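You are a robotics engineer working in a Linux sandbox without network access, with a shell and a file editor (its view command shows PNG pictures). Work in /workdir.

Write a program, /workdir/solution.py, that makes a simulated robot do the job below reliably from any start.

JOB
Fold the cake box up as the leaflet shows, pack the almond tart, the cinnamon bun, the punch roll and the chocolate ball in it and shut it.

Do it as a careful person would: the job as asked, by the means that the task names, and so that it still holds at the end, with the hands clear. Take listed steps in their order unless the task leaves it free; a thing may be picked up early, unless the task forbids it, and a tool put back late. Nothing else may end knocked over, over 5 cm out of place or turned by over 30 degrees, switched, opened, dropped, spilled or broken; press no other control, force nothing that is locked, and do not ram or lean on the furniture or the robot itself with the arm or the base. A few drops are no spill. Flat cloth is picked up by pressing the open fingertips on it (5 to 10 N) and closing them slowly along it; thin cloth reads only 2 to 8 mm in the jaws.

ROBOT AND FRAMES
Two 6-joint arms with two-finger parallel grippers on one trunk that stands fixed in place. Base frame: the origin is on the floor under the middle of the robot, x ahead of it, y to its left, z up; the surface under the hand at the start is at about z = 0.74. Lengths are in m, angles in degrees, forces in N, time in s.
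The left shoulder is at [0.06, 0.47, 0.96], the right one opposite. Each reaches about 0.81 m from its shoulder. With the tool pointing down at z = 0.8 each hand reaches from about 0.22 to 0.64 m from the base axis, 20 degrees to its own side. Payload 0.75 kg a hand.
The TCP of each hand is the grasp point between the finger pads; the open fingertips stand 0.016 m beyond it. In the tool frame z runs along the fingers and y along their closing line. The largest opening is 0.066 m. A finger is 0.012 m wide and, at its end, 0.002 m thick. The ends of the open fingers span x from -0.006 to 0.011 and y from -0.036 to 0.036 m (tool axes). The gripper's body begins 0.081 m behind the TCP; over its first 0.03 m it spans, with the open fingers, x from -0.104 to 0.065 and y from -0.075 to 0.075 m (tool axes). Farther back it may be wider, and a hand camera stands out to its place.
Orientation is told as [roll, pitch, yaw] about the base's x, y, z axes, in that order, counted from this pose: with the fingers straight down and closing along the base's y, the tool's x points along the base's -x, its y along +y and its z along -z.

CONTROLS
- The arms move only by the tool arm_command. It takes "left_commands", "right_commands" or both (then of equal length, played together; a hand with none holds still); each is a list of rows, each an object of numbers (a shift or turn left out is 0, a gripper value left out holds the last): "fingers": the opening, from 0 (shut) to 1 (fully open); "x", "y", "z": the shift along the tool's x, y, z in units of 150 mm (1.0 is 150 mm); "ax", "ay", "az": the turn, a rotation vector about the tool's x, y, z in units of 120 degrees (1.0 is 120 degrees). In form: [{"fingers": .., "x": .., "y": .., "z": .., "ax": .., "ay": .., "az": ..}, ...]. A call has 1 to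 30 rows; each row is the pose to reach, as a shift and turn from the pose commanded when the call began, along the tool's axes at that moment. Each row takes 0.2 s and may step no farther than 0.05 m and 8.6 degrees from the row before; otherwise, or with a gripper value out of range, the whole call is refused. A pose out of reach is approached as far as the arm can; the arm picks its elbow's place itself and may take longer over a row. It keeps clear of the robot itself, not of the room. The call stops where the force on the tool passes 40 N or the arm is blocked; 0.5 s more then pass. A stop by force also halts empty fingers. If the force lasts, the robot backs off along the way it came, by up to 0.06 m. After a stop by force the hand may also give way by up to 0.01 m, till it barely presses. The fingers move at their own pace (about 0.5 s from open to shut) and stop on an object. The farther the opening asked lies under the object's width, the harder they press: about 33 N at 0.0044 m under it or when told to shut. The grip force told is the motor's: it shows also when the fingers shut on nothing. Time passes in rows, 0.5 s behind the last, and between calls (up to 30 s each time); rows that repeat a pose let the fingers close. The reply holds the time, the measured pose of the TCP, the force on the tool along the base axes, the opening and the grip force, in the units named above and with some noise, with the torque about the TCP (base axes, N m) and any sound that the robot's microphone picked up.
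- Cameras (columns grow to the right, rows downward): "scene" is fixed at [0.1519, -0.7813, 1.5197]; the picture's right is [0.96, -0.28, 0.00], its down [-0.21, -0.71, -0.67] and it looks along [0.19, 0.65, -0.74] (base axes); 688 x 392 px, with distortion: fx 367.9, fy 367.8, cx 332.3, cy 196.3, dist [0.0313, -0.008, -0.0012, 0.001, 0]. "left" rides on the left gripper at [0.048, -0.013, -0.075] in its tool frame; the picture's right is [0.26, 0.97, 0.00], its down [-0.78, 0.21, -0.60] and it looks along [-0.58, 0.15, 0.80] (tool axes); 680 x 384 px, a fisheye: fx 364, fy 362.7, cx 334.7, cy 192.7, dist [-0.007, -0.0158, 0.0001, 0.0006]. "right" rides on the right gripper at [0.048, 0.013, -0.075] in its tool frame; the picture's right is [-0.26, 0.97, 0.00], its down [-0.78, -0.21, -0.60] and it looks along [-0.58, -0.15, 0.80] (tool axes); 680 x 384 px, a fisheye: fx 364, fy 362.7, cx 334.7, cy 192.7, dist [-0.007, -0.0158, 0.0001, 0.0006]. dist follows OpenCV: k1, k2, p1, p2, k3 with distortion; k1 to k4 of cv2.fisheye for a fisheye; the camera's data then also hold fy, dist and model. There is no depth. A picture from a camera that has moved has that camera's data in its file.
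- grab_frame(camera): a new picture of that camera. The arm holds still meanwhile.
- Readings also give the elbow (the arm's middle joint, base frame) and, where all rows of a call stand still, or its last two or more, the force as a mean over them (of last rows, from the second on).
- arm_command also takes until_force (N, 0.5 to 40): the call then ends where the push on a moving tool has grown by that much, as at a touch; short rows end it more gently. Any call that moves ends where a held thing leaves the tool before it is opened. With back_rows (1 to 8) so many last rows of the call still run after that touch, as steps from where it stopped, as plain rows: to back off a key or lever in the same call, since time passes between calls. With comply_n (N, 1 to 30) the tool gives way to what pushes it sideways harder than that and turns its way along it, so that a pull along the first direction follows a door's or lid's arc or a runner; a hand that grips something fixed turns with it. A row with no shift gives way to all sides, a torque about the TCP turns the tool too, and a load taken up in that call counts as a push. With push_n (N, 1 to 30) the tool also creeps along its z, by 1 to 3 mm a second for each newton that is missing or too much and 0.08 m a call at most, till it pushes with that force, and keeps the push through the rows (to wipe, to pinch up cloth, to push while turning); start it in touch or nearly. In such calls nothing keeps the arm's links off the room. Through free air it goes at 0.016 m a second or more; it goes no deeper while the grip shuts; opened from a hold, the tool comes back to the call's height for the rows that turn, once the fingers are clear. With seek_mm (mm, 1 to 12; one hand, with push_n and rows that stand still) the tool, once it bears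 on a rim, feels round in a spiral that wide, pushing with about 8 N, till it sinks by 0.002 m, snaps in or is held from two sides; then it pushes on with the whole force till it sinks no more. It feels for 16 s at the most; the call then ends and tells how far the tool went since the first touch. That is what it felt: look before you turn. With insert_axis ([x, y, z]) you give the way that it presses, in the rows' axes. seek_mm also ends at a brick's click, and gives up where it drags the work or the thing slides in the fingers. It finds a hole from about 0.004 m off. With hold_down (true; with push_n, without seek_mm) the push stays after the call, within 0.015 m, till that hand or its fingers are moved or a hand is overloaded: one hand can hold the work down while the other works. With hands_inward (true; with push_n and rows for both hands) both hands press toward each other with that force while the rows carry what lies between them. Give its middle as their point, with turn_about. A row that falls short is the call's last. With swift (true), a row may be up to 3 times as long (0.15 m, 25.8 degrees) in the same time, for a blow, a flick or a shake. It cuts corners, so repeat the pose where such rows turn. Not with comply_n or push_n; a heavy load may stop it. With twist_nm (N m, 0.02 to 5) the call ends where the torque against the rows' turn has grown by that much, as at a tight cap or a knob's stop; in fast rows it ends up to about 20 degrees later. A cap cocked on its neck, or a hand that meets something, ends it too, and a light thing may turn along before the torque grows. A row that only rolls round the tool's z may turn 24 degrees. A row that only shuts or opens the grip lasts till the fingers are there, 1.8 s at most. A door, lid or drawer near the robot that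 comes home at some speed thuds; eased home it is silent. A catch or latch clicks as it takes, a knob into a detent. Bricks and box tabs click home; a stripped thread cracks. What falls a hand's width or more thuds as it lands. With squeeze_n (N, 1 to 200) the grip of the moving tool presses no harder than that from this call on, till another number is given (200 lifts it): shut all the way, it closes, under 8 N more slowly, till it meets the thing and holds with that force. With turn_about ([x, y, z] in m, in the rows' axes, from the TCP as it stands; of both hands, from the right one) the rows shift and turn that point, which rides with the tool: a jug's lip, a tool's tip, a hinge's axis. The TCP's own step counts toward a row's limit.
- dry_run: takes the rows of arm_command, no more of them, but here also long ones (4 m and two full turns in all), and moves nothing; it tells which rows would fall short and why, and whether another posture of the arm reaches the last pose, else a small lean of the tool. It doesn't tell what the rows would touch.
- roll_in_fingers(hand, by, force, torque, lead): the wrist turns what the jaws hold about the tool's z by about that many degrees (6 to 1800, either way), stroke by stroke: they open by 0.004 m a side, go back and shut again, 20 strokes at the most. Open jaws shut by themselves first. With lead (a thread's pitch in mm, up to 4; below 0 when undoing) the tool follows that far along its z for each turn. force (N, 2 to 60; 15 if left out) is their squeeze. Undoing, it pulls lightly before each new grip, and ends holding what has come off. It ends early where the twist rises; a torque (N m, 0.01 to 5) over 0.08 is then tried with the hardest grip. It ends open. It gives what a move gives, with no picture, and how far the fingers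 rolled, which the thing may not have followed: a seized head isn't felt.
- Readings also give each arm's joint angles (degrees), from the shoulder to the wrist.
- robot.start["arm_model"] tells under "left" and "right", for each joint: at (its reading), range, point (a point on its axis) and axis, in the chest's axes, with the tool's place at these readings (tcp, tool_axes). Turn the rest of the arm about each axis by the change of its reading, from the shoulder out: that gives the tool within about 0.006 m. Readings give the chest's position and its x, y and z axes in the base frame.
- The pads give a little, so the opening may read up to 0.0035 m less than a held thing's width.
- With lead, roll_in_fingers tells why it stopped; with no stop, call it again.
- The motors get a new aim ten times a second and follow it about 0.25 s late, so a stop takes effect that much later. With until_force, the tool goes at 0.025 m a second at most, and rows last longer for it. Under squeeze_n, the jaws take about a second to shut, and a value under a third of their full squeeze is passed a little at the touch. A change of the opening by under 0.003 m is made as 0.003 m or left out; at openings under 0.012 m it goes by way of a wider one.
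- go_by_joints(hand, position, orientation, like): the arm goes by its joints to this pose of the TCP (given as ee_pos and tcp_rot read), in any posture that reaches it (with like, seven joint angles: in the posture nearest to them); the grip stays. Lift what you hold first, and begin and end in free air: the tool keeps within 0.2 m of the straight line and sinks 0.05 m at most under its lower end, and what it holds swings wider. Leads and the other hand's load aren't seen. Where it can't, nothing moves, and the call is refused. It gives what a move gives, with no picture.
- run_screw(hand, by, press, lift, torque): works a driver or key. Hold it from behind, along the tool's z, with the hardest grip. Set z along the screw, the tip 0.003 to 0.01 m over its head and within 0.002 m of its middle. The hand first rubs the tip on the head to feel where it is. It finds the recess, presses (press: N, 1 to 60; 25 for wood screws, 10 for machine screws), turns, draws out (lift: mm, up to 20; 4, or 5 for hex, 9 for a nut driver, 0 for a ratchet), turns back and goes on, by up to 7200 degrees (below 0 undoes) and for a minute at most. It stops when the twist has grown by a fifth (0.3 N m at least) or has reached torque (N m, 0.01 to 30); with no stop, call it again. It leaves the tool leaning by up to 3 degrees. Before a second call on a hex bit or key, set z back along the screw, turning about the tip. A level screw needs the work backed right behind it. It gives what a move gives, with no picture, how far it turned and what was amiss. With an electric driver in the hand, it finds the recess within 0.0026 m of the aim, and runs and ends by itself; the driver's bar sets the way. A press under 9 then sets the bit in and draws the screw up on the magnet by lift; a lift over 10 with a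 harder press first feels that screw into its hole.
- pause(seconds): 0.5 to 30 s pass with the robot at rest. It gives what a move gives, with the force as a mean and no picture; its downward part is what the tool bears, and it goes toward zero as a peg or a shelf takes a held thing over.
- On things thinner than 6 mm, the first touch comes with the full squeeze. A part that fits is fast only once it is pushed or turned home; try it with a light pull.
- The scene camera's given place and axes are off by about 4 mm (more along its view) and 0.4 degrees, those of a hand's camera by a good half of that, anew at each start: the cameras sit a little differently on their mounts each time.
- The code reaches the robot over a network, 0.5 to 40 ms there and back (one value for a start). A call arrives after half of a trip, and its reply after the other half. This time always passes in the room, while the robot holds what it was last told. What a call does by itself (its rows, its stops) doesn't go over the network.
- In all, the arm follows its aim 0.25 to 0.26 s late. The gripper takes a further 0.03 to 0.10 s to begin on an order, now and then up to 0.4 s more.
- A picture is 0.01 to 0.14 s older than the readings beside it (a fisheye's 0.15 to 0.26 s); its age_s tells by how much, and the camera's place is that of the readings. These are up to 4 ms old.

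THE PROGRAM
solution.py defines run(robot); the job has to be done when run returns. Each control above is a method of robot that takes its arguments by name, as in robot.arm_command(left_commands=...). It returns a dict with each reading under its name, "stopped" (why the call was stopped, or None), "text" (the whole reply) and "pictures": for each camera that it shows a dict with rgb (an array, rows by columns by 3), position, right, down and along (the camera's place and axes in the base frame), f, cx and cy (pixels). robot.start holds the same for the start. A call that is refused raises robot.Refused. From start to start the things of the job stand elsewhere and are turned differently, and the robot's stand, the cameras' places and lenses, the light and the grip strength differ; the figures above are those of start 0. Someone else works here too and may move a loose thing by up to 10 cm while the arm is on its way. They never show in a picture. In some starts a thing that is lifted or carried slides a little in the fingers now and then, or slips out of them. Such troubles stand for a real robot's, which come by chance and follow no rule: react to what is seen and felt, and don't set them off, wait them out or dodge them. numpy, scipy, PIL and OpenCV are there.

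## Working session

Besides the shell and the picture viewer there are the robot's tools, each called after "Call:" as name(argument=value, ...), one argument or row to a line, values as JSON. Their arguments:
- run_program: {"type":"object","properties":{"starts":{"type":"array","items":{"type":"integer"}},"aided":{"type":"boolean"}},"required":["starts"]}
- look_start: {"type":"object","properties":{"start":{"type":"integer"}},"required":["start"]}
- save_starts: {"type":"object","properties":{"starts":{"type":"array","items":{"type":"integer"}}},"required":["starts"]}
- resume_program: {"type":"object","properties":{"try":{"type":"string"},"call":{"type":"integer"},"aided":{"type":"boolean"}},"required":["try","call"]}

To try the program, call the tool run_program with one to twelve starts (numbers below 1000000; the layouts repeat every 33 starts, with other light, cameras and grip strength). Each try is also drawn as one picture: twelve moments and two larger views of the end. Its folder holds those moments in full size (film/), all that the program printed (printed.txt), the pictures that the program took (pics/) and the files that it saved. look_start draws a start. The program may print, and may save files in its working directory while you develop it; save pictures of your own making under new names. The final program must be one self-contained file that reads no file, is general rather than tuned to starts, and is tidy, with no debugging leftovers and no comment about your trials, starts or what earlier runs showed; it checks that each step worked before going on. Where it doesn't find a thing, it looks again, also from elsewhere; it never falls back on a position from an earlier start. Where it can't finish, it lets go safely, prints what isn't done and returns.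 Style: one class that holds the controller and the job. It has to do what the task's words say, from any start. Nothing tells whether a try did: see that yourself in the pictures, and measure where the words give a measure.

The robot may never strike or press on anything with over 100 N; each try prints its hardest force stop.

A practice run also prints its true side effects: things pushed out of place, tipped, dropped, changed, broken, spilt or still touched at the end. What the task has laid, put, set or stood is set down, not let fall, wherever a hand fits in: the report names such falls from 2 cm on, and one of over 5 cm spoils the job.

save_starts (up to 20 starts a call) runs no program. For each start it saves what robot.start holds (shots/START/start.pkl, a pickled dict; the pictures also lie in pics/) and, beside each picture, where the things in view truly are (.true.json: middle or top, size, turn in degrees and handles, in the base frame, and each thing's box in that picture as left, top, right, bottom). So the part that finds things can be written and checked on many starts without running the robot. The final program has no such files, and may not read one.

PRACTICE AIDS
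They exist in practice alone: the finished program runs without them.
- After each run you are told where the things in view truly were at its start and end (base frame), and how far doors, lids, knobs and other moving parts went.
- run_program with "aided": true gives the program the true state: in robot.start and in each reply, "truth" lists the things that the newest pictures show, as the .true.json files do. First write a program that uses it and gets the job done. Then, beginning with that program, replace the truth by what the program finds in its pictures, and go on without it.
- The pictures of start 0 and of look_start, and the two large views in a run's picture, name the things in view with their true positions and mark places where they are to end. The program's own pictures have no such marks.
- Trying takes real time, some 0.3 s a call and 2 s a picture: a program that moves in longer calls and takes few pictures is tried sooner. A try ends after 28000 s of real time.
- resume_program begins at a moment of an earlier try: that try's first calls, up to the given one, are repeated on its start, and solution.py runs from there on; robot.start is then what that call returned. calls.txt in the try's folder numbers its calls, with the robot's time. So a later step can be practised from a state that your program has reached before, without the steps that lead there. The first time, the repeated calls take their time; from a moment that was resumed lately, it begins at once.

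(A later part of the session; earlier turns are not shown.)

```bash
cd /workdir && sed -n 420,900p solution.py
```

```text
    def best_step(steps, score, width, least):
        """The strongest peak of each row of scores within the width, preferring near ones."""
        peak = (score[:, 1:-1] >= score[:, :-2]) & (score[:, 1:-1] > score[:, 2:]) & (score[:, :-2] > 0) & (score[:, 2:] > 0)
        near = np.clip(1 - 0.5 * (steps[1:-1] / width[:, None]) ** 2, 0, 1) * (abs(steps[1:-1]) <= width[:, None])
        rated = np.where(peak & (score[:, 1:-1] > least), np.minimum(score[:, 1:-1], 6 * least) * near + 0.01 * score[:, 1:-1] * (near > 0), 0)
        k, i = rated.argmax(1) + 1, np.arange(len(score))
        a, b, c = score[i, k - 1], score[i, k], score[i, k + 1]
        return steps[k] + np.clip(0.25 * (a - c) / np.minimum(a - 2 * b + c, -1e-9), -0.5, 0.5), rated.max(1) > 0

    def fit_fingers(self, shot):
        hand = shot['name']
        points, along, core = [], [], []
        for s, lines in zip((SIDE[hand], -SIDE[hand]), FINGER_LINES):
            pad = np.array([0, s * shot['opening'] / 2, 0])
            for a, b in lines * [1, s, 1]:
                for t in np.linspace(0, 1, 10 if abs(a[2] - b[2]) else 5):
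                    points.append(pad + a + t * (b - a))
                    along.append(unit(b - a))
                    core.append(pad + [4, 0.5 * s, 0])
        points, along, core = np.array(points), np.array(along), np.array(core)
        grey = cv2.GaussianBlur(shot['rgb'].astype(np.float32).mean(2), (0, 0), 0.7)

        def find_edges(x):
            def pixels(state, at=points):
                return project(shot, *self.mount(hand, state), at)
            normal = unit(pixels(x, points + 0.1 * along) - pixels(x)) @ [[0, -1], [1, 0]]
            normal *= -np.sign(((pixels(x, core) - pixels(x)) * normal).sum(1))[:, None]

            def search(here, width):
                steps, values = self.profiles(grey, here, normal)
                rise = (values[:, 4:] - values[:, :-4]) * (values[:, :-4] < 0.6 * values[:, 4:])
                return *self.best_step(steps[2:-2], rise, width, 20), np.ones(len(here))
            return pixels, normal, search
        return self.fit(shot, find_edges)

    def box_edges(self, shot):
        rgb = cv2.GaussianBlur(shot['rgb'].astype(np.float32), (0, 0), 0.8)
        brown, blue = (0.73 * rgb[..., 0] - rgb[..., 2]) / 120, rgb[..., 2] / 120
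        light, bright = np.log(rgb.mean(2) + 8), rgb.max(2)
        dark = cv2.erode((bright < 0.27 * np.percentile(bright, 90)).astype(np.float32), np.ones((3, 3)))
        dark = cv2.dilate(dark, np.ones((7, 7)))
        height, width_ = bright.shape

        def find_edges(x, panels=NAMES):
            frames = panel_frames(x)
            eye, axes = self.camera(shot, x)
            R = np.array([frames[n][0] for n in NAMES])[EDGE_PANEL]
            shift = np.array([frames[n][1] for n in NAMES])[EDGE_PANEL]
            points = np.einsum('nij,nj->ni', R, EDGE_PLACE) + shift
            along, inward = np.einsum('nij,nj->ni', R, EDGE_ALONG), np.einsum('nij,nj->ni', R, EDGE_INWARD)
            ray, distance = unit(points - eye), np.linalg.norm(points - eye, axis=1)
            across = unit(np.cross(ray, along))
            facing = (across * inward).sum(1)
            across *= np.sign(facing)[:, None]
            # The silhouette is the edge of whichever face of the card lies farther out.
            place = EDGE_PLACE - 0.8 * np.sign((across * R[:, :, 2]).sum(1))[:, None] * EZ
            gap = across * (distance * 1.6 / shot['f'])[:, None]
            depth_in, own = first_hit(frames, eye, points + gap)
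            depth_out, behind = first_hit(frames, eye, points - gap)
            far_out = first_hit(frames, eye, points - 2.2 * gap)[1]
            uv = project(shot, eye, axes, points)
            seen = (own == EDGE_PANEL) & (abs(facing) > 0.1) & (uv > 3).all(1) & (uv < [width_ - 4, height - 4]).all(1)
            outline = (behind < 0) & (far_out < 0)
            # In front of flat card an upright panel shows as darker.
            level = np.array([abs(frames[n][0][2, 2]) for n in NAMES])
            overlap = (behind >= 0) & (far_out == behind) & (depth_out > distance + 8) & (level[behind] > level[EDGE_PANEL] + 0.4)
            use = seen & (outline | overlap) & np.isin(EDGE_PANEL, [NAMES.index(n) for n in panels])
            panel, place, outline = EDGE_PANEL[use], place[use], outline[use]
            normal = unit(project(shot, eye, axes, points[use] + 0.1 * along[use]) - uv[use]) @ [[0, -1], [1, 0]]
            normal *= np.sign(((project(shot, eye, axes, (points + gap)[use]) - uv[use]) * normal).sum(1))[:, None]

            def pixels(state):
                moved = panel_frames(state)
                turned = np.array([moved[n][0] for n in NAMES])[panel]
                at = np.einsum('nij,nj->ni', turned, place) + np.array([moved[n][1] for n in NAMES])[panel]
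                return project(shot, *self.camera(shot, state), at)

            def search(here, width):
                def rise(image):
                    values = self.profiles(image, here, normal)[1]
                    return values[:, 6:] - values[:, :-6]
                steps, hidden = self.profiles(dark, here, normal, outside=1.0)
                score = np.where(outline[:, None], np.minimum(rise(brown), -rise(blue)), -rise(light))
                score[(hidden[:, 6:] > 0) | (hidden[:, :-6] > 0)] = 0
                clear = hidden[:, abs(steps) < 3].max(1, initial=0) == 0
                return *self.best_step(steps[3:-3], score, width, 0.08), clear * np.where(outline, 1, 0.4)
            return pixels, normal, search
        return find_edges

    def fit_box(self, shot):
        return self.fit(shot, self.box_edges(shot))

    def from_above(self, shot, corner, shape, step, height=0.0):
        """The picture as it falls on a level plane, in rows along x and columns along y; black where unseen."""
        grid = np.moveaxis(np.indices(shape), 0, -1) * step + corner
        uv = project(shot, *self.camera(shot), np.dstack([grid, np.full(shape, TABLE + height)])).astype(np.float32)
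        return cv2.remap(shot['rgb'], uv[..., 0], uv[..., 1], cv2.INTER_LINEAR).astype(np.float32)

    def spot_box(self, shot, reach, yaws, guess):
        """Searches a picture for the box as it is folded; returns its (x, y, yaw) and the share of its area that speaks for it."""
        x, eye, step, half = self.x.copy(), self.camera(shot)[0], 6.0, 75
        x[[CREASE[name] for name in guess]] = list(guess.values())
        corner, size = x[BOX:BOX + 2] - reach - half * step, int(2 * reach / step) + 2 * half + 1
        view = self.from_above(shot, corner, (size, size), step)
        light, brown = view.mean(2), np.log((view[..., 0] + 4) / (view[..., 2] + 4))
        bright = np.percentile(light[light > 0], 95) if light.any() else 1.0
        brown -= np.percentile(brown[light >= min(0.7 * bright, light.max())], 20)
        card = (np.clip((brown - 0.22) / 0.12, -1, 1) * ((light > 0.4 * bright) & (brown < 0.75))).astype(np.float32)
        found = []
        for x[BOX + 2] in yaws:
            shape = np.zeros((2 * half + 1,) * 2, np.uint8)
            for name, (R, t) in panel_frames(x).items():
                rays = np.array(PANELS[name][3]) @ R[:, :2].T + t - eye
                shadow = eye[:2] + rays[:, :2] * (TABLE - eye[2]) / np.minimum(rays[:, 2:], -20) - x[BOX:BOX + 2]
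                cv2.fillPoly(shape, [np.int32((shadow[:, ::-1] / step + half) * 16)], 1, shift=4)
            pattern = 2 * shape.astype(np.float32) - cv2.dilate(shape, np.ones((11, 11)))
            _, score, _, (column, row) = cv2.minMaxLoc(cv2.matchTemplate(card, pattern, cv2.TM_CCORR))
            found.append((np.r_[corner + (np.array([row, column]) + half) * step, x[BOX + 2]], score / abs(pattern).sum()))
        return max(found, key=lambda fit: fit[1])

    def colours(self, shot, corner, shape, step, height):
        """Maps of how well each place on a level plane shows each colour, measured against the pale table."""
        rgb = shot['rgb'][::4, ::4].reshape(-1, 3) + 4.0
        rgb = rgb[rgb.mean(1) > 0.65 * np.percentile(rgb.mean(1), 95)]
        brown = rgb[:, 0] / rgb[:, 2]
        white = np.median(rgb[brown <= np.percentile(brown, 50)], 0)
        view = (self.from_above(shot, corner, shape, step, height) + 4) / white
        red, brown, light = np.log(view[..., 0] / view[..., 1]), np.log(view[..., 0] / view[..., 2]), view.max(2)
        shade = light / np.maximum(filled(light, 31), 0.3)
        low, high = -filled(-shade, 5), filled(shade, 5)
        orange = ramp(brown + filled(-brown, 41), 0.3, 0.55) * ramp(brown, 0.7, 0.95) * ramp(red, 0.2, 0.3) * ramp(light, 0.12, 0.25)
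        return {'orange': filled(orange, 3), 'swirled': filled(orange * ramp(cv2.blur(high - low, (5, 5)), 0.03, 0.08), 3),
                'crust': ramp(red - cv2.erode(np.float32(red), np.ones((5, 5))), 0.08, 0.2) * ramp(light, 0.2, 0.35),
                'green': ramp(red, -0.1, -0.22) * ramp(light, 0.12, 0.25),
                'speckled': ramp((high - low) / (low + 0.1), 0.25, 0.6) * ramp(low, 0.55, 0.4),
                'dark': ramp(shade, 0.5, 0.35)}

    def map_table(self, shot):
        """Adds what a picture shows of the pale table to its outline."""
        rgb = shot['rgb'][::4, ::4].reshape(-1, 3) + 4.0
        white = np.median(rgb[rgb[:, 2] >= np.percentile(rgb[:, 2], 92)], 0)
        view = (self.from_above(shot, MAP_CORNER, MAP_SHAPE, MAP_STEP) + 4) / white
        self.pale |= (view[..., 2] > 0.6) & (view[..., 0] < 1.25 * view[..., 2])
        patches = cv2.findContours(cv2.morphologyEx(self.pale, cv2.MORPH_OPEN, np.ones((3, 3))), cv2.RETR_EXTERNAL, cv2.CHAIN_APPROX_SIMPLE)[0]
        if patches:
            points = MAP_CORNER + MAP_STEP * max(patches, key=cv2.contourArea)[:, 0, ::-1]
            self.table = cv2.convexHull(np.float32(np.vstack([points, self.x[BOX:BOX + 2]])))

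    def on_table(self, point):
        """How far a point lies inside the table's edge."""
        return cv2.pointPolygonTest(self.table, np.float32(point[:2]), True)

    def spot_pastry(self, shot, name, middle, reach):
        """Searches a picture for a pastry around a place; returns its (x, y, yaw) and a score of up to 1."""
        step, half = 1.5, 28
        grid = (np.indices((2 * half + 1,) * 2) - half) * step
        corner, size = middle[:2] - reach - half * step, int(2 * reach / step) + 2 * half + 1
        colours = self.colours(shot, corner, (size, size), step, pastry_looks(name, 0, 0)[0])
        yaws, scores = np.arange(0, 180, 180 if name in ('cinnamon bun', 'chocolate ball') else 12), []
        for yaw in yaws:
            regions = pastry_looks(name, *np.tensordot(turn(EZ, -yaw)[:2, :2], grid, 1))[1]
            score = sum(weight * cv2.matchTemplate(colours[colour], np.float32(region / region.sum()), cv2.TM_CCORR)
                        for colour, weight, region in regions)
            scores.append(cv2.GaussianBlur(score, (0, 0), 0.8))
        scores = np.array(scores)
        best = np.unravel_index(scores.argmax(), scores.shape)
        places = np.moveaxis(np.indices(scores.shape[1:]), 0, -1)
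        weights = np.maximum(scores - scores[best] + 0.1, 0) * (abs(places - best[1:]).max(2) < 6)
        centre = (weights.sum(0)[..., None] * places).sum((0, 1)) / weights.sum()
        yaw = np.angle(weights.sum((1, 2)) @ np.exp(2j * np.radians(yaws)), deg=True) / 2
        return np.r_[corner + (centre + half) * step, yaw], float(scores[best])

    def loosen(self, shift=0.0, yaw=0.0):
        standing = [(i, 1.5) for i in CREASE.values() if abs(self.x[i]) > 8 and self.P[i, i] < 9]
        for i, sigma in [(BOX, shift), (BOX + 1, shift), (BOX + 2, yaw)] + standing:
            self.P[i, i] += sigma ** 2

    def expect(self, name, angle, sigma):
        i = CREASE[name]
        self.x[i] = angle
        self.P[i], self.P[:, i] = 0, 0
        self.P[i, i] = sigma ** 2

    # ---- moving

    def jump(self, hand, q):
        """Goes by the joints to these angles, which also fixes the pose commanded."""
        way = np.sign(q - self.joints(hand))
        sag, friction = servo_error(hand, q)
        aim = q - sag + friction * way
        p, R, _ = chain(hand, aim)
        position, orientation = np.round(p / 1000, 5), Rotation.from_matrix(R @ DOWN).as_euler('xyz', degrees=True)
        stopped = self.call('go_by_joints', hand=hand, position=position.tolist(), orientation=orientation.tolist(),
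                            like=np.insert(q, 2, 0).tolist())['stopped']
        self.aim[hand], self.way[hand], self.goal[hand] = aim, way, q
        if stopped:
            self.halt([hand], stopped)

    def halt(self, hands, reason):
        """Gives up what the hands were doing."""
        for hand in hands:
            q = self.goal[hand] = self.joints(hand)
            self.aim[hand] = q - servo_error(hand, q)[0]
            self.way[hand], self.press[hand], self.gap[hand] = np.zeros(6), 0.0, self.opening(hand)
        raise Stopped(reason)

    def row(self, hand, aim, opening=None):
        """A row of a command that takes a hand to these joint angles and this opening."""
        (p0, R0, _), (p, R, _) = chain(hand, self.aim[hand]), chain(hand, aim)
        values = [*((p - p0) @ R0 / 150).tolist(), *(turn_vector(R0.T @ R) / 120).tolist()]
        if opening is not None:
            values.append(float(np.clip(opening / 66, 0, 1)))
        return dict(zip(('x', 'y', 'z', 'ax', 'ay', 'az', 'fingers'), values))

    def reaches(self, hand, p, R):
        """Whether a hand can take a pose with some room to spare, and with its wrist well bent."""
        q = self.joints_for(hand, p - 4 * EX, R)
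        if q is None or abs(q[3]) > 100 or q[4] < 14 or abs(q[5]) > 165 or stretch(hand, p, R) > 585:
            return False
        with suppress(Stopped):
            return p[0] > 340 or 'no clear posture' not in self.call('dry_run', **{hand + '_commands': [self.row(hand, q)]})['text']

    def send(self, plans, again=4, **options):
        """Plays rows of (joint aims, opening in mm or None) for one or both hands."""
        steps = {hand: [] for hand in plans}
        for hand, plan in plans.items():
            last = self.aim[hand]
            for aim, opening in plan:
                (p0, R0, _), (p, R, _) = chain(hand, last), chain(hand, aim)
                parts = int(max(np.linalg.norm(p - p0) / 46, np.linalg.norm(turn_vector(R0.T @ R)) / 8.2)) + 1
                steps[hand] += [(last + (aim - last) * (k + 1) / parts, opening) for k in range(parts)]
                last = aim
        count = max(map(len, steps.values()))
        for first in range(0, count, 30):
            commands = {}
            for hand, plan in steps.items():
                rows = [plan[min(k, len(plan) - 1)] for k in range(first, min(first + 30, count))]
                commands[hand + '_commands'] = [self.row(hand, *row) for row in rows]
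                self.aim[hand] = rows[-1][0]
            reply = self.call('arm_command', **commands, **options)
            stopped = reply['stopped'] or ''.join(re.findall('out of reach.*', reply['text']))
            if not stopped:
                continue
            for hand in plans:
                q = self.joints(hand)
                self.aim[hand] = q - servo_error(hand, q)[0]
            # When card slips in the jaws or they let go of it, the robot drops its command: it is given again.
            row = re.search(r'row (\d+)', stopped)
            if row and again and ('left the tool' in stopped or 'short by 0.0 m' in stopped):
                done = first + int(row.group(1)) - 1
                rest = {hand: plan[min(done, len(plan) - 1):] for hand, plan in steps.items()}
                return self.send(rest, again - 1, **options)
            self.halt(plans, stopped)

    def plan(self, hand, poses, speed=25.0, spin=6.5, press=0.0, jaws=66.0, steady=False):
        """Rows that take the tool through (TCP, axes, opening) poses, making up for sag and friction."""
        q, rows = self.goal[hand], []
        p0, R0 = self.tool(hand, q)
        way, before, told, pressed = self.way[hand], self.gap[hand], self.gap[hand], self.press[hand]
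        for p, R, opening in poses:
            twist = turn_vector(R @ R0.T)
            opening = before if opening is None else opening
            count = int(np.ceil(max(1, np.linalg.norm(p - p0) / speed, np.linalg.norm(twist) / spin,
                                    abs(press - pressed) / 6, abs(opening - before) / jaws)))
            end = self.joints_for(hand, p, R, q)
            if steady and end is not None:
                count = max(count, int(abs(wrap(end - q)).max() / 4) + 1)
            for t in np.arange(1, count + 1) / count:
                new = self.joints_for(hand, p0 + t * (p - p0), turn(twist * t) @ R0, q)
                if new is None:
                    raise Trouble('a place is out of reach')
                way = np.where((abs(new - q) > 0.02) & (not steady), np.sign(new - q), way)
                q = new
                sag, friction = servo_error(hand, q, pressed + t * (press - pressed))
                # The jaws take no step under 3 mm.
                gap = before + t * (opening - before)
                if min(abs(gap - told), abs(gap - opening)) > 3.05 or t == 1:
                    told = gap
                rows.append((q - sag + friction * way, told))
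            p0, R0, before, pressed = p, R, opening, press
        self.goal[hand], self.way[hand], self.press[hand], self.gap[hand] = q, way, press, before
        return rows

    def move(self, hand, poses, speed=25.0, spin=6.5, press=0.0, jaws=66.0, steady=False, wait=0, **options):
        rows = self.plan(hand, poses, speed, spin, press, jaws, steady)
        self.send({hand: rows + rows[-1:] * wait}, **options)

    def trim(self, hand, tolerance=0.7, tries=4):
        """Nudges the joints until the tool has come to its goal."""
        goal = self.goal[hand]
        friction = servo_error(hand, goal)[1]
        for _ in range(tries):
            error = goal - self.joints(hand)
            off = abs(error) * [9, 9, 6, 3.5, 3.5, 1] > 0.6 * tolerance
            if not off.any():
                break
            way = np.where(off, np.sign(error), self.way[hand])
            aim = self.aim[hand] + off * error + 0.8 * friction * (way - self.way[hand])
            self.way[hand] = way
            self.send({hand: [(aim, None)] * 2})

    # ---- the box's frame

    def at(self, point):
        R, t = panel_frames(self.x)['floor']
        return t - EZ + R @ np.array(point, float)

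    def along(self, direction):
        return turn(EZ, self.x[BOX + 2]) @ np.array(direction, float)

    def angle(self, *creases):
        return sum(self.x[CREASE[name]] for name in creases)

    def grip(self, hand):
        return self.reading[hand + '_gripper_force']

    # ---- looking at the box

    def locate(self, shot, shift=5.0, yaw=2.0, guesses=({},), doubt=4.0):
        """Finds the box in a picture, starting from each guess of some creases' angles."""
        find_edges = self.box_edges(shot)
        self.loosen(shift, yaw)
        x, P, fits = self.x, self.P, []
        for guess in guesses:
            self.x, self.P = x.copy(), P.copy()
            for name, angle in guess.items():
                self.expect(name, angle, doubt)
            prior = self.P.copy()
            free = [BOX, BOX + 1, BOX + 2] + [CREASE[name] for name in guess]
            if len(guesses) > 1:
                self.fit(shot, find_edges, 5, free)
            fits.append((self.merit, self.x, prior))
        _, best, self.P = max(fits, key=lambda fit: fit[0])
        self.x = np.r_[x[:BOX], best[BOX:SHOT], x[SHOT:]]
        share = self.fit(shot, find_edges)
        if share < 0.7:
            self.x, self.P = x, P
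        return share >= 0.7

    def overlook(self, hand, target, R, height):
        """Takes the hand to where its camera has a place in view, leaning it as far as is needed to reach there."""
        shoulder = SHOULDER[hand]
        for lean in range(0, 50, 3):
            axes = turn(unit(np.cross(target - shoulder, EZ)), lean) @ R
            p = np.r_[target[:2], TABLE] + axes @ [0.3, 0, -1] * height / -axes[2, 2]
            p[0] = max(p[0], 240)
            if stretch(hand, p, axes) < 580:
                with suppress(Stopped):
                    if abs(self.joints_for(hand, p, axes)[5]) < 170:
                        self.hover(hand, p, axes, height)
                        return True
                break
        return False

    def vantages(self, hand, target, R, height=170):
        """Takes the hand to one place after another from which its camera sees the target."""
        for higher, spin in ((0, 0), (0, 90), (0, -90), (50, 40), (50, -40), (0, 180), (30, 135), (30, -135)):
            if self.overlook(hand, target, turn(EZ, spin) @ R, height + higher):
                yield

    def seek(self, shot, reach, spin, guesses=({},), doubt=4.0):
        """Finds the box in a picture even if it lies far from where it is thought to be."""
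        x = self.x.copy()
        spots = [self.spot_box(shot, reach, x[BOX + 2] + np.arange(-spin, spin + 1, 3), guess) for guess in guesses]
        self.x[BOX:BOX + 3], share = max(spots, key=lambda spot: spot[1])
        if share > 0.15 and self.locate(shot, 10, 3, guesses, doubt):
            return True
        self.x = x
        return False

    def inspect(self, target, R, shift=5.0, yaw=2.0, guesses=({},), doubt=4.0, hand='right', height=170):
        """Finds the box in a picture of a place on it, or failing that from elsewhere; returns the picture."""
        for k, _ in enumerate(self.vantages(hand, target, R, height)):
            shot = self.photo(hand)
            if self.locate(shot, shift * (1 + k), yaw * (1 + k), guesses, doubt) or k and self.seek(shot, 130, 42, guesses, doubt):
                return shot
        raise Trouble('the box is not found')

    def find_blank(self):
        """Finds the flat blank with the scene camera, or failing that with the right hand's."""
        self.x[BOX:BOX + 3] = 420, -80, 180
        for attempt, camera in enumerate(('scene', 'scene', 'right', 'right', 'right')):
            if attempt == 1:
                self.park('left')
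                self.park('right')
            if camera == 'right':
                self.overlook(camera, np.array([400, 200 * attempt - 800, TABLE]), DOWN, 300)
            if self.seek(self.photo(camera), 360, 180):
                return
        raise Trouble('the blank is not found')

    def calibrate(self, hand):
        """Learns where a hand and its camera truly are from pictures of its fingers and the blank."""
        shots = []
        for spot, yaw, tilt, height in CALIBRATION[hand] * 2:
            if len(shots) < 5 and self.overlook(hand, self.at([0, spot, 0]), turn([*tilt, 0]) @ turn(EZ, yaw) @ DOWN, height):
                shot = self.photo(hand)
                if len(shots) < 2:
                    self.fit_fingers(shot)
                if self.locate(shot, 0, 0) or self.seek(shot, 130, 42):
                    shots.append(shot)
        if len(shots) < 4:
            raise Trouble(f'the {hand} camera does not see the blank')

    # ---- simple moves

    def leaned(self, hand, p, R):
        """The pose, with the tool leaning toward the shoulder as far as is needed to reach it."""
        shoulder = SHOULDER[hand]
        for lean in range(0, 50, 3):
            axes = turn(unit(np.cross(p - shoulder, EZ)), lean) @ R
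            if stretch(hand, p, axes) < 588:
                return p, axes
        raise Trouble('a place is out of reach')

    def hover(self, hand, p, R, height=110.0, opening=66):
        """Rises clear of the box and goes over a place."""
        p0, R0 = self.tool(hand, self.goal[hand])
        if p0[2] < TABLE + 105 or self.gap[hand] != opening:
            above = self.leaned(hand, np.r_[p0[:2], max(p0[2], TABLE + 110)], R0)
            self.move(hand, [(*above, None), (*above, opening)], speed=40)
        q = self.joints_for(hand, *self.leaned(hand, np.r_[p[:2], TABLE + height], R))
        if abs(q - self.goal[hand]).max() > 0.5:
            self.jump(hand, q)

    def park(self, hand):
        """Takes a hand out of the other one's way."""
        q = solve(hand, np.array([300, -400 * SIDE[hand], TABLE + 310]), DOWN)
        p0, R0 = self.tool(hand, self.goal[hand])
        if p0[2] < TABLE + 150:
            self.move(hand, [(*self.leaned(hand, np.r_[p0[:2], TABLE + 160], R0), None)])
        if abs(q - self.goal[hand]).max() > 0.5:
            self.jump(hand, q)

    @staticmethod
    def upright(hand, p, across):
        """Axes of a tool that points down and closes along a direction, with the wrist turned least."""
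        across = across * (1 if np.cross(p - SHOULDER[hand], across)[2] > 0 else -1)
        return np.c_[np.cross(across, -EZ), across, -EZ]

    def stands_at(self, station):
        off = self.layout[station] - self.x[BOX:BOX + 3]
        return np.linalg.norm(off[:2]) < 10 and abs(wrap(off[2])) < 4

    def drag(self, x, y, yaw):
        """Slides the flat blank until its right side is in reach, with the right hand's open fingertips on its floor."""
        self.survey()
        hand, place = 'right', np.array([x - 0.6 * max(wrap(self.x[BOX + 2] - yaw), 0), np.clip(self.x[BOX + 1], y - 50, y)])
        for _ in range(5):
            way = np.r_[place - self.x[BOX:BOX + 2], 0]
            if np.linalg.norm(way) < 14:
                return
            R = self.upright(hand, self.at([0, 0, 30]), self.along(EY))
            p = self.at([0, 0, 3.4]) - R @ TIP
            self.hover(hand, p, R)
            with suppress(Stopped):
                self.move(hand, [(p + 22 * EZ, R, 66), (p + 5 * EZ, R, 66)])
                self.move(hand, [(p, R, 66)], speed=3, press=16, wait=1)
                start = self.tool(hand)[0]
                self.move(hand, [(p + way + 4 * unit(way), R, 66)], speed=10, press=16, wait=1)
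                self.x[BOX:BOX + 2] += (self.tool(hand)[0] - start)[:2]
            p, R = self.tool(hand)
            self.move(hand, [(p + 6 * EZ, R, 66)], speed=4)
            self.survey(shift=8, yaw=3)
        raise Trouble('the blank does not slide to its place')

    # ---- folding flaps that lie flat

    def crease(self, name):
        """The point on the table under a flap's crease where it is worked, and the way out over the flap."""
        creases, _, offset = FLAPS[name]
        parent, _, axis, _ = PANELS[creases[0]]
        R, t = panel_frames(self.x)[parent]
        point = np.mean([PANELS[c][1] for c in creases], 0) + offset * np.array(axis)
        return np.r_[(t + R @ [*point, 0])[:2], TABLE], unit(np.cross(EZ, R @ [*axis, 0]))

    def straddle(self, hand, origin, out, outer=False, slant=0.0):
        """Poses with the fingers closing along `out`: the inner (or outer) fingertip at (u, z), rolled inward."""
        R0 = self.upright(hand, origin + 600 * turn(out, slant) @ EZ, out)
        side = np.sign(R0[:, 1] @ out) * (1 if outer else -1)
```

```bash
cd /workdir && sed -n 900,1340p solution.py
```

```text
        def pose(u, z, roll, span, opening=None, aside=slant):
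            rolled = turn(np.cross(out, EZ), roll) @ turn(out, aside) @ R0
            tip = origin + u * out + z * EZ
            return tip - rolled @ (TIP + [0, side * span / 2, 0]), rolled, span if opening is None else opening
        return pose

    def stance(self, name):
        """Poses with one fingertip `inset` behind a flap's crease and the other beyond the flap."""
        # A slanted hand works off the middle and rolls less far, so that it still clears the ears and the sides.
        (origin, out), slant = self.crease(name), 0.6 * self.layout['slant'] * (name == 'inner')
        pose = self.straddle('right', origin + 1.5 * slant * np.cross(EZ, out), out, slant=slant)
        return lambda inset, z, roll, *jaws: pose(-inset, z + 3.4, min(roll, 45 - slant / 4), *jaws)

    def softness(self, hand):
        """How far a newton lifts the tool."""
        q = self.goal[hand]
        return chain(hand, q + servo_error(hand, q, 1)[0] - servo_error(hand, q)[0])[0][2] - chain(hand, q)[0][2]

    def bear_down(self, hand, pose, force):
        """Comes down onto a pose and presses there until the arm reads this force."""
        self.move(hand, [pose], speed=3, press=0.8 * force, wait=1)
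        for _ in range(3):
            missing = force - self.reading[hand + '_contact_force'][2]
            if abs(missing) < 2.5:
                break
            self.move(hand, [pose], press=min(self.press[hand] + 1.2 * missing, 55), steady=True, wait=1)

    def push(self, hand, pose, force, tolerance=1.5):
        """Goes to a pose against a springy load of about this force, pressing more or less until it is there."""
        self.move(hand, [pose], speed=6, spin=4, jaws=4, press=force, wait=1)
        for _ in range(3):
            high = self.tool(hand)[0][2] - pose[0][2]
            if abs(high) < tolerance or self.press[hand] > force + 12:
                return
            self.move(hand, [pose], press=self.press[hand] + np.clip(high / self.softness(hand), -5, 5), steady=True, wait=1)

    def set_tips(self, pose, inset, span, force, drop):
        """Sets the inner fingertip on the card and the outer one `drop` lower; returns the roll for that."""
        asked = 0.7 * drop
        roll = -np.degrees(asked / span)
        self.move('right', [pose(inset, 25, roll, span), pose(inset, 4, roll, span)])
        self.trim('right')
        self.bear_down('right', pose(inset, 0, roll, span), force)
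        for _ in range(3):
            tilt = self.tool('right')[1][2, 1] * np.sign(pose(inset, 0, -10, span)[1][2, 1])
            missing = drop - tilt * self.opening('right')
            if missing < 0.25 or asked > drop + 0.6:
                break
            asked += missing + 0.1
            roll = -np.degrees(asked / span)
            self.pressed(pose(inset, 0, roll, span), force, wait=1)
        return roll

    def pressed(self, pose, force=None, **options):
        """Moves the right hand on while it presses, easing or adding to the press toward a force."""
        missing = 0 if force is None else np.clip(force - self.reading['right_contact_force'][2], -14, 3)
        self.move('right', [pose], press=self.press['right'] + missing, steady=True, **options)

    def take_off(self, hand, opening):
        """Eases the press, opens the fingers about the lower one and draws them away along their length."""
        for _ in range(3):
            p, R = self.tool(hand)
            eased = [(p, R, None)] if self.press[hand] > 5 else []
            p = p + 3 * EZ + R[:, 1] * np.clip(R[2, 1] / 0.4, -1, 1) * max(opening - self.opening(hand), 0) / 2
            with suppress(Stopped):
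                away = self.leaned(hand, p + 25 * EZ - 50 * R[:, 2], R)
                return self.move(hand, [*eased, (p, R, opening), (p, R, opening), (*away, opening)], squeeze_n=200)
        raise Trouble('a hand is stuck')

    def release(self, hand):
        self.take_off(hand, 66)
        self.park(hand)

    def straighten(self, hand):
        """Opens the fingers and turns the hand upright, both about the lower fingertip, and then lifts it."""
        for _ in range(3):
            p, R = self.tool(hand)
            low = -np.clip(R[2, 1] / 0.15, -1, 1)
            tip = p + R @ (TIP + [0, low * self.opening(hand) / 2, 0]) + 4 * EZ
            upright = turn(0.8 * np.degrees(np.cross(R[:, 2], -EZ))) @ R
            poses = [(tip + rise * EZ - axes @ (TIP + [0, low * 33, 0]), axes, 66)
                     for rise, axes in ((0, R), (0, R), (3, upright), (60, upright))]
            with suppress(Stopped):
                return self.move(hand, poses[:3] + [(*self.leaned(hand, *poses[3][:2]), 66)])
        raise Trouble('a hand is stuck')

    def follow_tips(self, name):
        """Takes the crease to lie just beyond the inner fingertip, which drags the blank a little."""
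        p, R = self.tool('right')
        crease, out = self.crease(name)
        tip = min((p + R @ (TIP + [0, s * self.opening('right') / 2, 0]) - crease) @ out for s in (1, -1))
        self.x[BOX:BOX + 2] += np.clip(tip + 6, -8, 8) * out[:2]

    def roll_up(self, pose, inset, squeeze):
        """Rolls the hand about its inner fingertip and back, so that the outer one lifts the edge that it bears on.

        The hand draws inward as it rolls, which makes the table's friction help to hold the card.
        """
        shut = self.opening('right') - 12
        for roll in (14, 26, 36, 45):
            self.pressed(pose(inset + roll / 6, 0, roll, self.opening('right') - 1, shut), 23, spin=4, squeeze_n=squeeze)
        self.pressed(pose(inset + 7, 0, 44, self.opening('right') + 5), 12)
        self.pressed(pose(inset + 6, 0, 40, 66), jaws=7, squeeze_n=200)
        self.pressed(pose(inset + 5, 0, 12, 66), 10)

    def prise(self, name, attempt):
        """Lifts a flat flap: its edge is squeezed toward a fingertip behind the crease, and the hand rolls."""
        width, inset = FLAPS[name][1], 7.5
        self.hover('right', *self.stance(name)(inset, 0, 0, 55)[:2], 70)
        self.locate(self.photo('right'), 1, 0.3)
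        pose = self.stance(name)
        roll = self.set_tips(pose, inset, width + inset + 4, 26, (1.6, 2.0, 1.2)[attempt % 3])
        span, squeeze = width + inset - 1.5, width + inset - 3.5
        for _ in range(3):
            self.pressed(pose(inset, 0, roll, span, squeeze), wait=1)
            if self.grip('right') > 6:
                break
            squeeze -= 3.1
        self.roll_up(pose, inset, 8)

    def lever(self, name):
        """Folds a flap whose edge stands off the table: closes on it as far as it gives way, then rolls."""
        creases, width, _ = FLAPS[name]
        pose, inset, angle = self.stance(name), 5 + 4 * len(creases), self.angle(*creases)
        self.hover('right', *pose(inset, 0, 0, 55)[:2])
        span = width * np.cos(np.radians(angle)) + inset
        self.set_tips(pose, inset, min(66, span + 6), 24, 0)
        span += 1
        while span > 0.66 * width + inset and self.grip('right') < 5:
            span -= 3.2
            self.pressed(pose(inset, 0, 0, span + 0.5, span), wait=1)
        if self.grip('right') >= 5:
            return self.roll_up(pose, inset, 5.5)
        self.pressed(pose(inset, 0, 0, inset + 3), jaws=3.5, wait=1)
        # The lid's flap is folded no farther than it has to be, since its spring holds the lid shut.
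        for roll, force in ((14, 22), (27, 20), (3, 19)) if name == 'flap' else ((22, 22), (45, 19), (3, 19)):
            self.pressed(pose(inset, 0, roll, inset + 3 - roll / 15), force)
        self.pressed(pose(inset, 0, 0, 45), jaws=10)

    def lift_flap(self, name):
        creases, width, _ = FLAPS[name]
        angles, failed = [self.angle(*creases)], 0
        for attempt in range(10):
            guesses = [{crease: angle / len(creases) for crease in creases} for angle in angles]
            self.inspect(*self.stance(name)(7, 0, 0, 55)[:2], guesses=guesses, doubt=6 / len(creases))
            angle, angles = self.angle(*creases), range(0, 73, 12)
            if angle > min(52, 62 - 2 * attempt):
                return
            with suppress(Stopped):
                if angle < 9:
                    failed += 1
                    self.prise(name, failed - 1)
                else:
                    self.lever(name)
            self.follow_tips(name)
            self.straighten('right')
        raise Trouble(f'the {name} does not come up')

    # ---- folding flaps that stand

    def held(self, hand, name, spot, toward, end, offset=0.0, signs=(1, -1)):
        """How far an arm has to stretch to pinch a panel at a spot, with its fingers along `toward`, and its poses.

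        Their share runs from 0, the box as it is, to 1, with the entries of the state that `end` gives as (from, to).
        """
        x, z = self.x.copy(), np.r_[toward, 0.0]

        def grasp(sign):
            def pose(share, back=0.0, opening=0.0, lift=0.0, lag=0.0, gap=0.0):
                for i, (first, last) in end.items():
                    x[i] = first + share * (last - first)
                R, t = panel_frames(x)[name]
                # With lag the hand turns back about the outer fingertip, and a gap leaves the edge room.
                axes = R @ turn([*PANELS[name][2], 0], -lag) @ np.c_[np.cross(sign * EZ, z), sign * EZ, z]
                tip = t + R @ (np.r_[spot, -1 if lag else offset] - back * z) + lift * EZ
                return tip - axes @ (TIP - [0, sign * gap / 2, 0]), axes, opening + gap
            return pose

        def twist(pose):
            joints = [self.joints_for(hand, *pose(share)[:2]) for share in np.linspace(0, 1, 8)]
            return np.inf if any(q is None for q in joints) else abs(np.unwrap([q[5] for q in joints], period=360)).max()
        best = min(map(grasp, signs), key=twist)
        return max(stretch(hand, *best(share)[:2]) for share in (0, 0.5, 1)) if twist(best) < 172 else np.inf, best

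    def pinch(self, hand, pose, gap):
        self.hover(hand, *pose(0, 60)[:2])
        self.move(hand, [pose(0, 40, gap), pose(0, 0, gap)])
        self.trim(hand, 1.5, 2)
        self.move(hand, [pose(0)], wait=2, squeeze_n=200)
        if not 0.35 < self.opening(hand) < 9:
            raise Stopped('the fingers have not got the card')

    def flatten(self, pose, deepest, force):
        """Turns the hand back while its outer fingertip presses a pinched panel on to `deepest`, and pinches it again."""
        # The jaws keep a light hold until the panel lies too flat to slip away under the fingertip.
        tight = *pose(151, lag=21, gap=6.5)[:2], 0
        slack = [pose(151, lag=30, gap=12), pose(151, lag=42, gap=17), pose(154, lag=58, gap=30)]
        self.move('right', [tight], spin=5, press=force + 3, wait=1, squeeze_n=5)
        self.move('right', slack, speed=6, spin=5, press=force, jaws=4)
        self.push('right', pose(deepest, lag=deepest - np.interp(deepest, (160, 170), (97, 90)), gap=34), 12)
        self.move('right', [*slack[::-1], tight], speed=6, spin=5, press=force, jaws=4, wait=1)
        self.move('right', [pose(132)], press=3, wait=1, squeeze_n=200)

    def bend(self, name, spot, toward, angles, gap, deeper=None, tilt=0.0):
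        """Pinches a standing panel, turns it far past upright and lets it go, at these three angles.

        A tilt presses the box's far edge on the table, which keeps the box from turning along.
        Returns whether the fingers had the panel.
        """
        start, most, rest = angles
        turned, start = easiest((*self.held('right', name, spot, toward, {CREASE[name]: (first, most)}), first)
                                for first in start + np.arange(0, 19, 6))
        corner, tilted, press, done = self.at([*PANELS[name][1], 0]), turn(self.along(EX), tilt), 0 if tilt else 3, False

        def pose(angle, **options):
            p, R, opening = turned((angle - start) / (most - start), **options)
            return corner + tilted @ (p - corner) + 0.5 * abs(tilt) * EZ, tilted @ R, opening
        with suppress(Stopped):
            self.pinch('right', turned, gap)
            self.move('right', [pose(angle) for angle in [start, *arc(start, most, 6.2)]], spin=7, press=press)
            if deeper:
                self.flatten(pose, *deeper)
            self.move('right', [*map(pose, arc(most - 3, rest, 6.2)), turned((rest - start) / (most - start))], spin=7, press=press)
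            done = True
        self.take_off('right', 24)
        return done

    def fold_wall(self, name):
        """Folds a side or a wing up from flat, and so far over that it springs back to about upright."""
        wing = name.startswith('wing')
        deepest, force, rest, least = (173, 8, 100, 87.5) if wing else (163, 12, 87, 81)
        _, point, axis, _ = PANELS[name]
        out = np.array([-axis[1], axis[0]])
        spot = point + FLAPS[name][2] * np.array(axis) + (FLAPS[name][1] - DEPTH) * out
        self.lift_flap(name)
        for attempt in range(6):
            if wing:
                self.hold_floor('left', 26, 15)
            self.bend(name, spot, -out, (max(self.angle(name), 77), 135, rest), 44, (min(deepest + 2 * attempt, 174), force))
            if wing:
                self.release('left')
            guesses = [{name: angle, **dict.fromkeys(family(name)[1:], ears)} for angle, ears in ((86, -25), (81, -8), (70, 0))]
            self.inspect(*self.stance(name)(45, 0, 0, 0)[:2], guesses=guesses, doubt=8)
            if self.angle(name) > least - attempt / 2:
                return
        raise Trouble(f'the {name} does not stay up')

    def fold_ear(self, name):
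        """Turns an ear of a standing side inward."""
        sx, sy = np.sign(PANELS[name][1])
        angles, bent = (-35, -10, max(self.angle(name), 20)), False
        for _ in range(5):
            p = self.at([75 * sx, 90 * sy, 0])
            R = self.upright('right', p + 100 * EZ, self.along([0.8 * sy, 0.6 * sx, 0]))
            self.inspect(p, R, 8, 4, [{name: angle} for angle in angles], 10)
            if bent and self.angle(name) > 66:
                return
            start = max(self.angle(name), -15)
            bent = self.bend(name, (119.5 * sx, 120 * sy), (-sx, 0), (start, 162, 86), 50, tilt=3 * sy)
            angles = (80, 60, 35) if bent else (80, 55, 25, -10, -35)
        raise Trouble(f'the {name} does not stay in')

    def carrying(self, name, station, lean):
        """The stretch, the poses and the hand for taking the box to a station by a wall, leaning along that wall."""
        origin, place = self.x[BOX:BOX + 3], np.array(self.layout[station], float)
        place[2] = origin[2] + wrap(place[2] - origin[2])
        end, (down, aside, _) = {BOX + i: (origin[i], place[i]) for i in range(3)}, turn(EZ, -lean) @ EX
        if name == 'front':
            return *self.held('left', name, (30, -124), (aside, down), end, offset=2.3), 'left'
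        s, stands = np.sign(PANELS[name][1][0]), np.clip(self.angle(name), 82, 89)
        return *self.held('right', name, (119 * s, 40), (-s * down, aside), {**end, CREASE[name]: (stands, stands)}), 'right'

    def carry(self, station):
        """Takes the box to a station by a standing wall that is in easy reach."""
        if self.angle('side+') < 70:
            return self.drag(*self.layout[station])
        walls = ('front', 'side+') if self.angle('wing-') > 60 else ('side-', 'side+') if self.angle('side-') > 75 else ('side+',)
        for _ in range(4):
            if self.stands_at(station):
                return
            pose, hand = easiest(self.carrying(name, station, lean) for lean in (0, 10, 20, 30) for name in walls)
            if hand == 'left':
                self.park('right')
            with suppress(Stopped):
                self.pinch(hand, pose, 30)
                self.move(hand, [pose(share, lift=3) for share in np.linspace(0, 1, 4)] + [pose(1)], speed=15, spin=4, wait=1)
                self.x[BOX:BOX + 3] = self.layout[station]
            self.take_off(hand, 24)
            self.park('left')
            self.survey()
        raise Trouble('the box does not come to its place')

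    def survey(self, middle=70, **options):
        p = self.at([0, middle, 0])
        self.inspect(p, self.upright('right', p + 100 * EZ, self.along(EY)), **options)

    # ---- the front wall

    def hold_floor(self, hand, lean, offset=22):
        """Presses the box's floor with one hand, which leans to its own side to leave room for the other."""
        s = SIDE[hand]

        def swung(spin):
            axes = turn(EZ, self.x[BOX + 2] - s * spin) @ turn(EX, -s * lean) @ np.c_[-s * EY, -s * EX, -EZ]
            place = self.at(turn(EZ, -s * spin) @ [0, s * offset, 5]) - axes @ TIP
            return stretch(hand, place, axes), place, axes
        p, R = easiest(map(swung, (0, 18, 70)))
        self.hover(hand, p, R, 130)
        self.move(hand, [(p + 20 * EZ, R, 66), (p + 5 * EZ, R, 66)])
        self.bear_down(hand, (p, R, 66), 20)

    def raise_front(self):
        """Lifts the front wall by the inner wall, which leaves both of them standing off the table."""
        guesses = ({},)
        for _ in range(5):
            p = self.at([0, -110, 0])
            self.inspect(p, self.upright('left', p + 100 * EZ, self.along(EY)), guesses=guesses, doubt=5, hand='left')
            front, fold = self.angle('front'), self.angle('top', 'inner')
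            if front > 22:
                return
            end = {CREASE['front']: (front, 80), CREASE['top']: (fold / 2, 6), CREASE['inner']: (fold / 2, 6)}
            pose, = easiest([self.held('left', 'inner', (20, -176), (0, 1), end)])
            with suppress(Stopped):
                self.pinch('left', pose, 36)
                self.move('left', [pose(share) for share in arc(0, 1, 0.1)], wait=1)
                self.move('left', [pose(share) for share in arc(1, 0.5, 0.1)])
            self.take_off('left', 30)
            guesses = front_states((36, 42), (20, 42), (2, 50))
        raise Trouble('the front wall does not come up')

    def roll_front(self):
        """One left fingertip rolls the inner wall over the ears and down, while the other backs the front wall."""
        origin, out, x = self.at([30, -87.1, 0]), self.along(-EY), self.x.copy()
        straddle = self.straddle('left', origin, out)

        def pose(front, fold, depth, back=0.0, shut=False):
            x[[CREASE['front'], CREASE['top'], CREASE['inner']]] = front, fold / 2, fold / 2
            R, t = panel_frames(x)['inner']
            tip = t + R @ [0, -143.9 - depth, -1 - back] - origin
            lean = min(48, 180 - front - fold / 2)
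            slope, wall = np.radians([lean, front])
            span = ((tip[2] - 1) * np.cos(wall) - tip @ out * np.sin(wall) + 2.5) / np.sin(wall + slope)
            span = max(span, 36) if front < 70 else span
            # Toward the end the hand leans aside, to leave room for the other.
            return straddle(tip @ out, tip[2], -lean, span, 0 if shut else span, -np.interp(fold, (125, 178), (0, 20)))
        start = self.angle('front'), self.angle('top', 'inner'), 21
        self.hover('left', *pose(*start, 25)[:2], 130)
        self.move('left', [pose(*start, 25)])
        for front, fold, depth in (start, (60, 60, 22), (80, 66, 23), (88, 76, 24), (89, 100, 26), (89, 125, 28), (89, 150, 28),
                                   (89, 165, 23), (90, 178, 17)):
            self.push('left', pose(max(front, start[0]), max(fold, start[1]), depth), 3 if 70 < fold < 160 else 0)
        # Tabs that catch on the floor are drawn up over it.
        for depth, force in ((16, 0), (14, -8), (12, -14)):
            self.move('left', [pose(90, 180, depth, shut=True)], wait=2, press=force, squeeze_n=18)
            if 3 < self.opening('left') < 7:
                return self.move('left', [pose(90, 180, depth + 1, shut=True)], wait=1, press=7, squeeze_n=6)
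        raise Stopped('the inner wall is not down')

    def lock_front(self, clicks):
        """Presses on the wall's top with the back of a right finger, until the count of clicks is reached."""
        pose = self.straddle('right', self.at([-45, -84, 0]), self.along(-EY))
        self.take_off('right', 66)
        self.hover('right', *pose(-60, 0, 66, 0)[:2], opening=0)
        self.move('right', [pose(15, 85, 66, 0), pose(15, 67, 66, 0)], speed=15)
        self.trim('right', 1.5, 1)
        with suppress(Stopped):
            for force in (14, 21, 27, 32):
                if self.clicks < clicks:
                    self.bear_down('right', pose(15, 58, 66, 0), force)
        self.move('right', [pose(15, 62, 66, 0), pose(10, 80, 66, 0), pose(-80, 115, 66, 0)])

    def fold_front(self):
        """Stands the front wall up and locks the inner wall, while the right hand holds the box down."""
        stance = (22, 48) if self.layout['slant'] else (35, 22)
        for _ in range(5):
            clicks = self.clicks + 2
            with suppress(Stopped):
                self.hold_floor('right', *stance)
                self.raise_front()
                self.roll_front()
                if self.clicks < clicks:
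                    self.lock_front(clicks)
            if self.clicks < clicks and not self.press['right']:
                self.hold_floor('right', *stance)
            self.take_off('left', 66 if self.clicks < clicks else 30)
            self.park('left')
            self.take_off('right', 66)
            states = front_states((72, 140), (52, 95), (36, 60), (36, 42)) if self.clicks < clicks else []
            self.survey(-85, guesses=[{**LOCKED, **state} for state in [{}, *states]], doubt=5)
            if self.angle('front') > 82 and self.angle('top', 'inner') > 165:
                for name, angle in LOCKED.items():
                    self.expect(name, angle, 0.5)
                return
        raise Trouble('the front wall does not lock')

    def sweep_heel(self, name):
        """One right fingertip sweeps a heel round, until the fingers press it against its side; it springs back square."""
        s = np.sign(PANELS[name][1][0])

        def pose(u, v, span, z=37):
            return self.straddle('right', self.at([83.5 * s, 81 + v, 0]), self.along(s * EX), slant=-15 * s)(u, z, 0, span)
        way = [pose(-12, 27, 37), pose(-25, 15, 37), pose(-29, 0, 36), pose(-27, -14, 30), pose(-18, -25, 20)]
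        self.hover('right', *pose(38, 29, 14)[:2], opening=14)
        self.move('right', [pose(38, 29, 14, 60), pose(38, 29, 14)])
        self.move('right', [pose(10, 29, 37), *way], speed=7, jaws=5, wait=1, squeeze_n=12)
        self.move('right', [pose(-1, -28, 0)], speed=3, jaws=5, wait=3)
        if 3 < self.opening('right') < 9:
            self.expect(name, 92, 2)
        self.move('right', way[:1:-1] + [pose(-29, 8, 36), pose(-29, 10, 36, 75)], speed=8, jaws=8, squeeze_n=200)

    def fold_heels(self):
        """Turns both heels in, while the left hand holds the box down."""
        heels = ['heel+', 'heel-']
        for _ in range(4):
            with suppress(Stopped):
                self.hold_floor('left', 35)
                for name in heels:
                    self.sweep_heel(name)
            self.take_off('right', 40)
            self.release('left')
            self.survey()
            heels = [name for name in heels if self.angle(name) < 80]
            if not heels:
                return
        raise Trouble('the heels do not stay in')

    # ---- the lid

    def raise_lid(self):
        """Lifts the lid by a wing until the back wall is upright, and lets it sink back to where it stays.

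        Where the arm does not reach that far, the lid trails behind the wall.
        """
        for _ in range(4):
            with suppress(Stopped):
                self.hold_floor('left', 28)
                ends = [{CREASE['back']: (self.angle('back'), 92), CREASE['lid']: (self.angle('lid'), -trail)} for trail in range(0, 41, 5)]
                pose, = easiest(self.held('right', 'wing-', (-109, 232), unit([1, -1]), end, signs=(-1,)) for end in ends)
                self.pinch('right', pose, 30)
                self.move('right', [pose(share) for share in arc(0, 1, 0.07)], wait=1)
```

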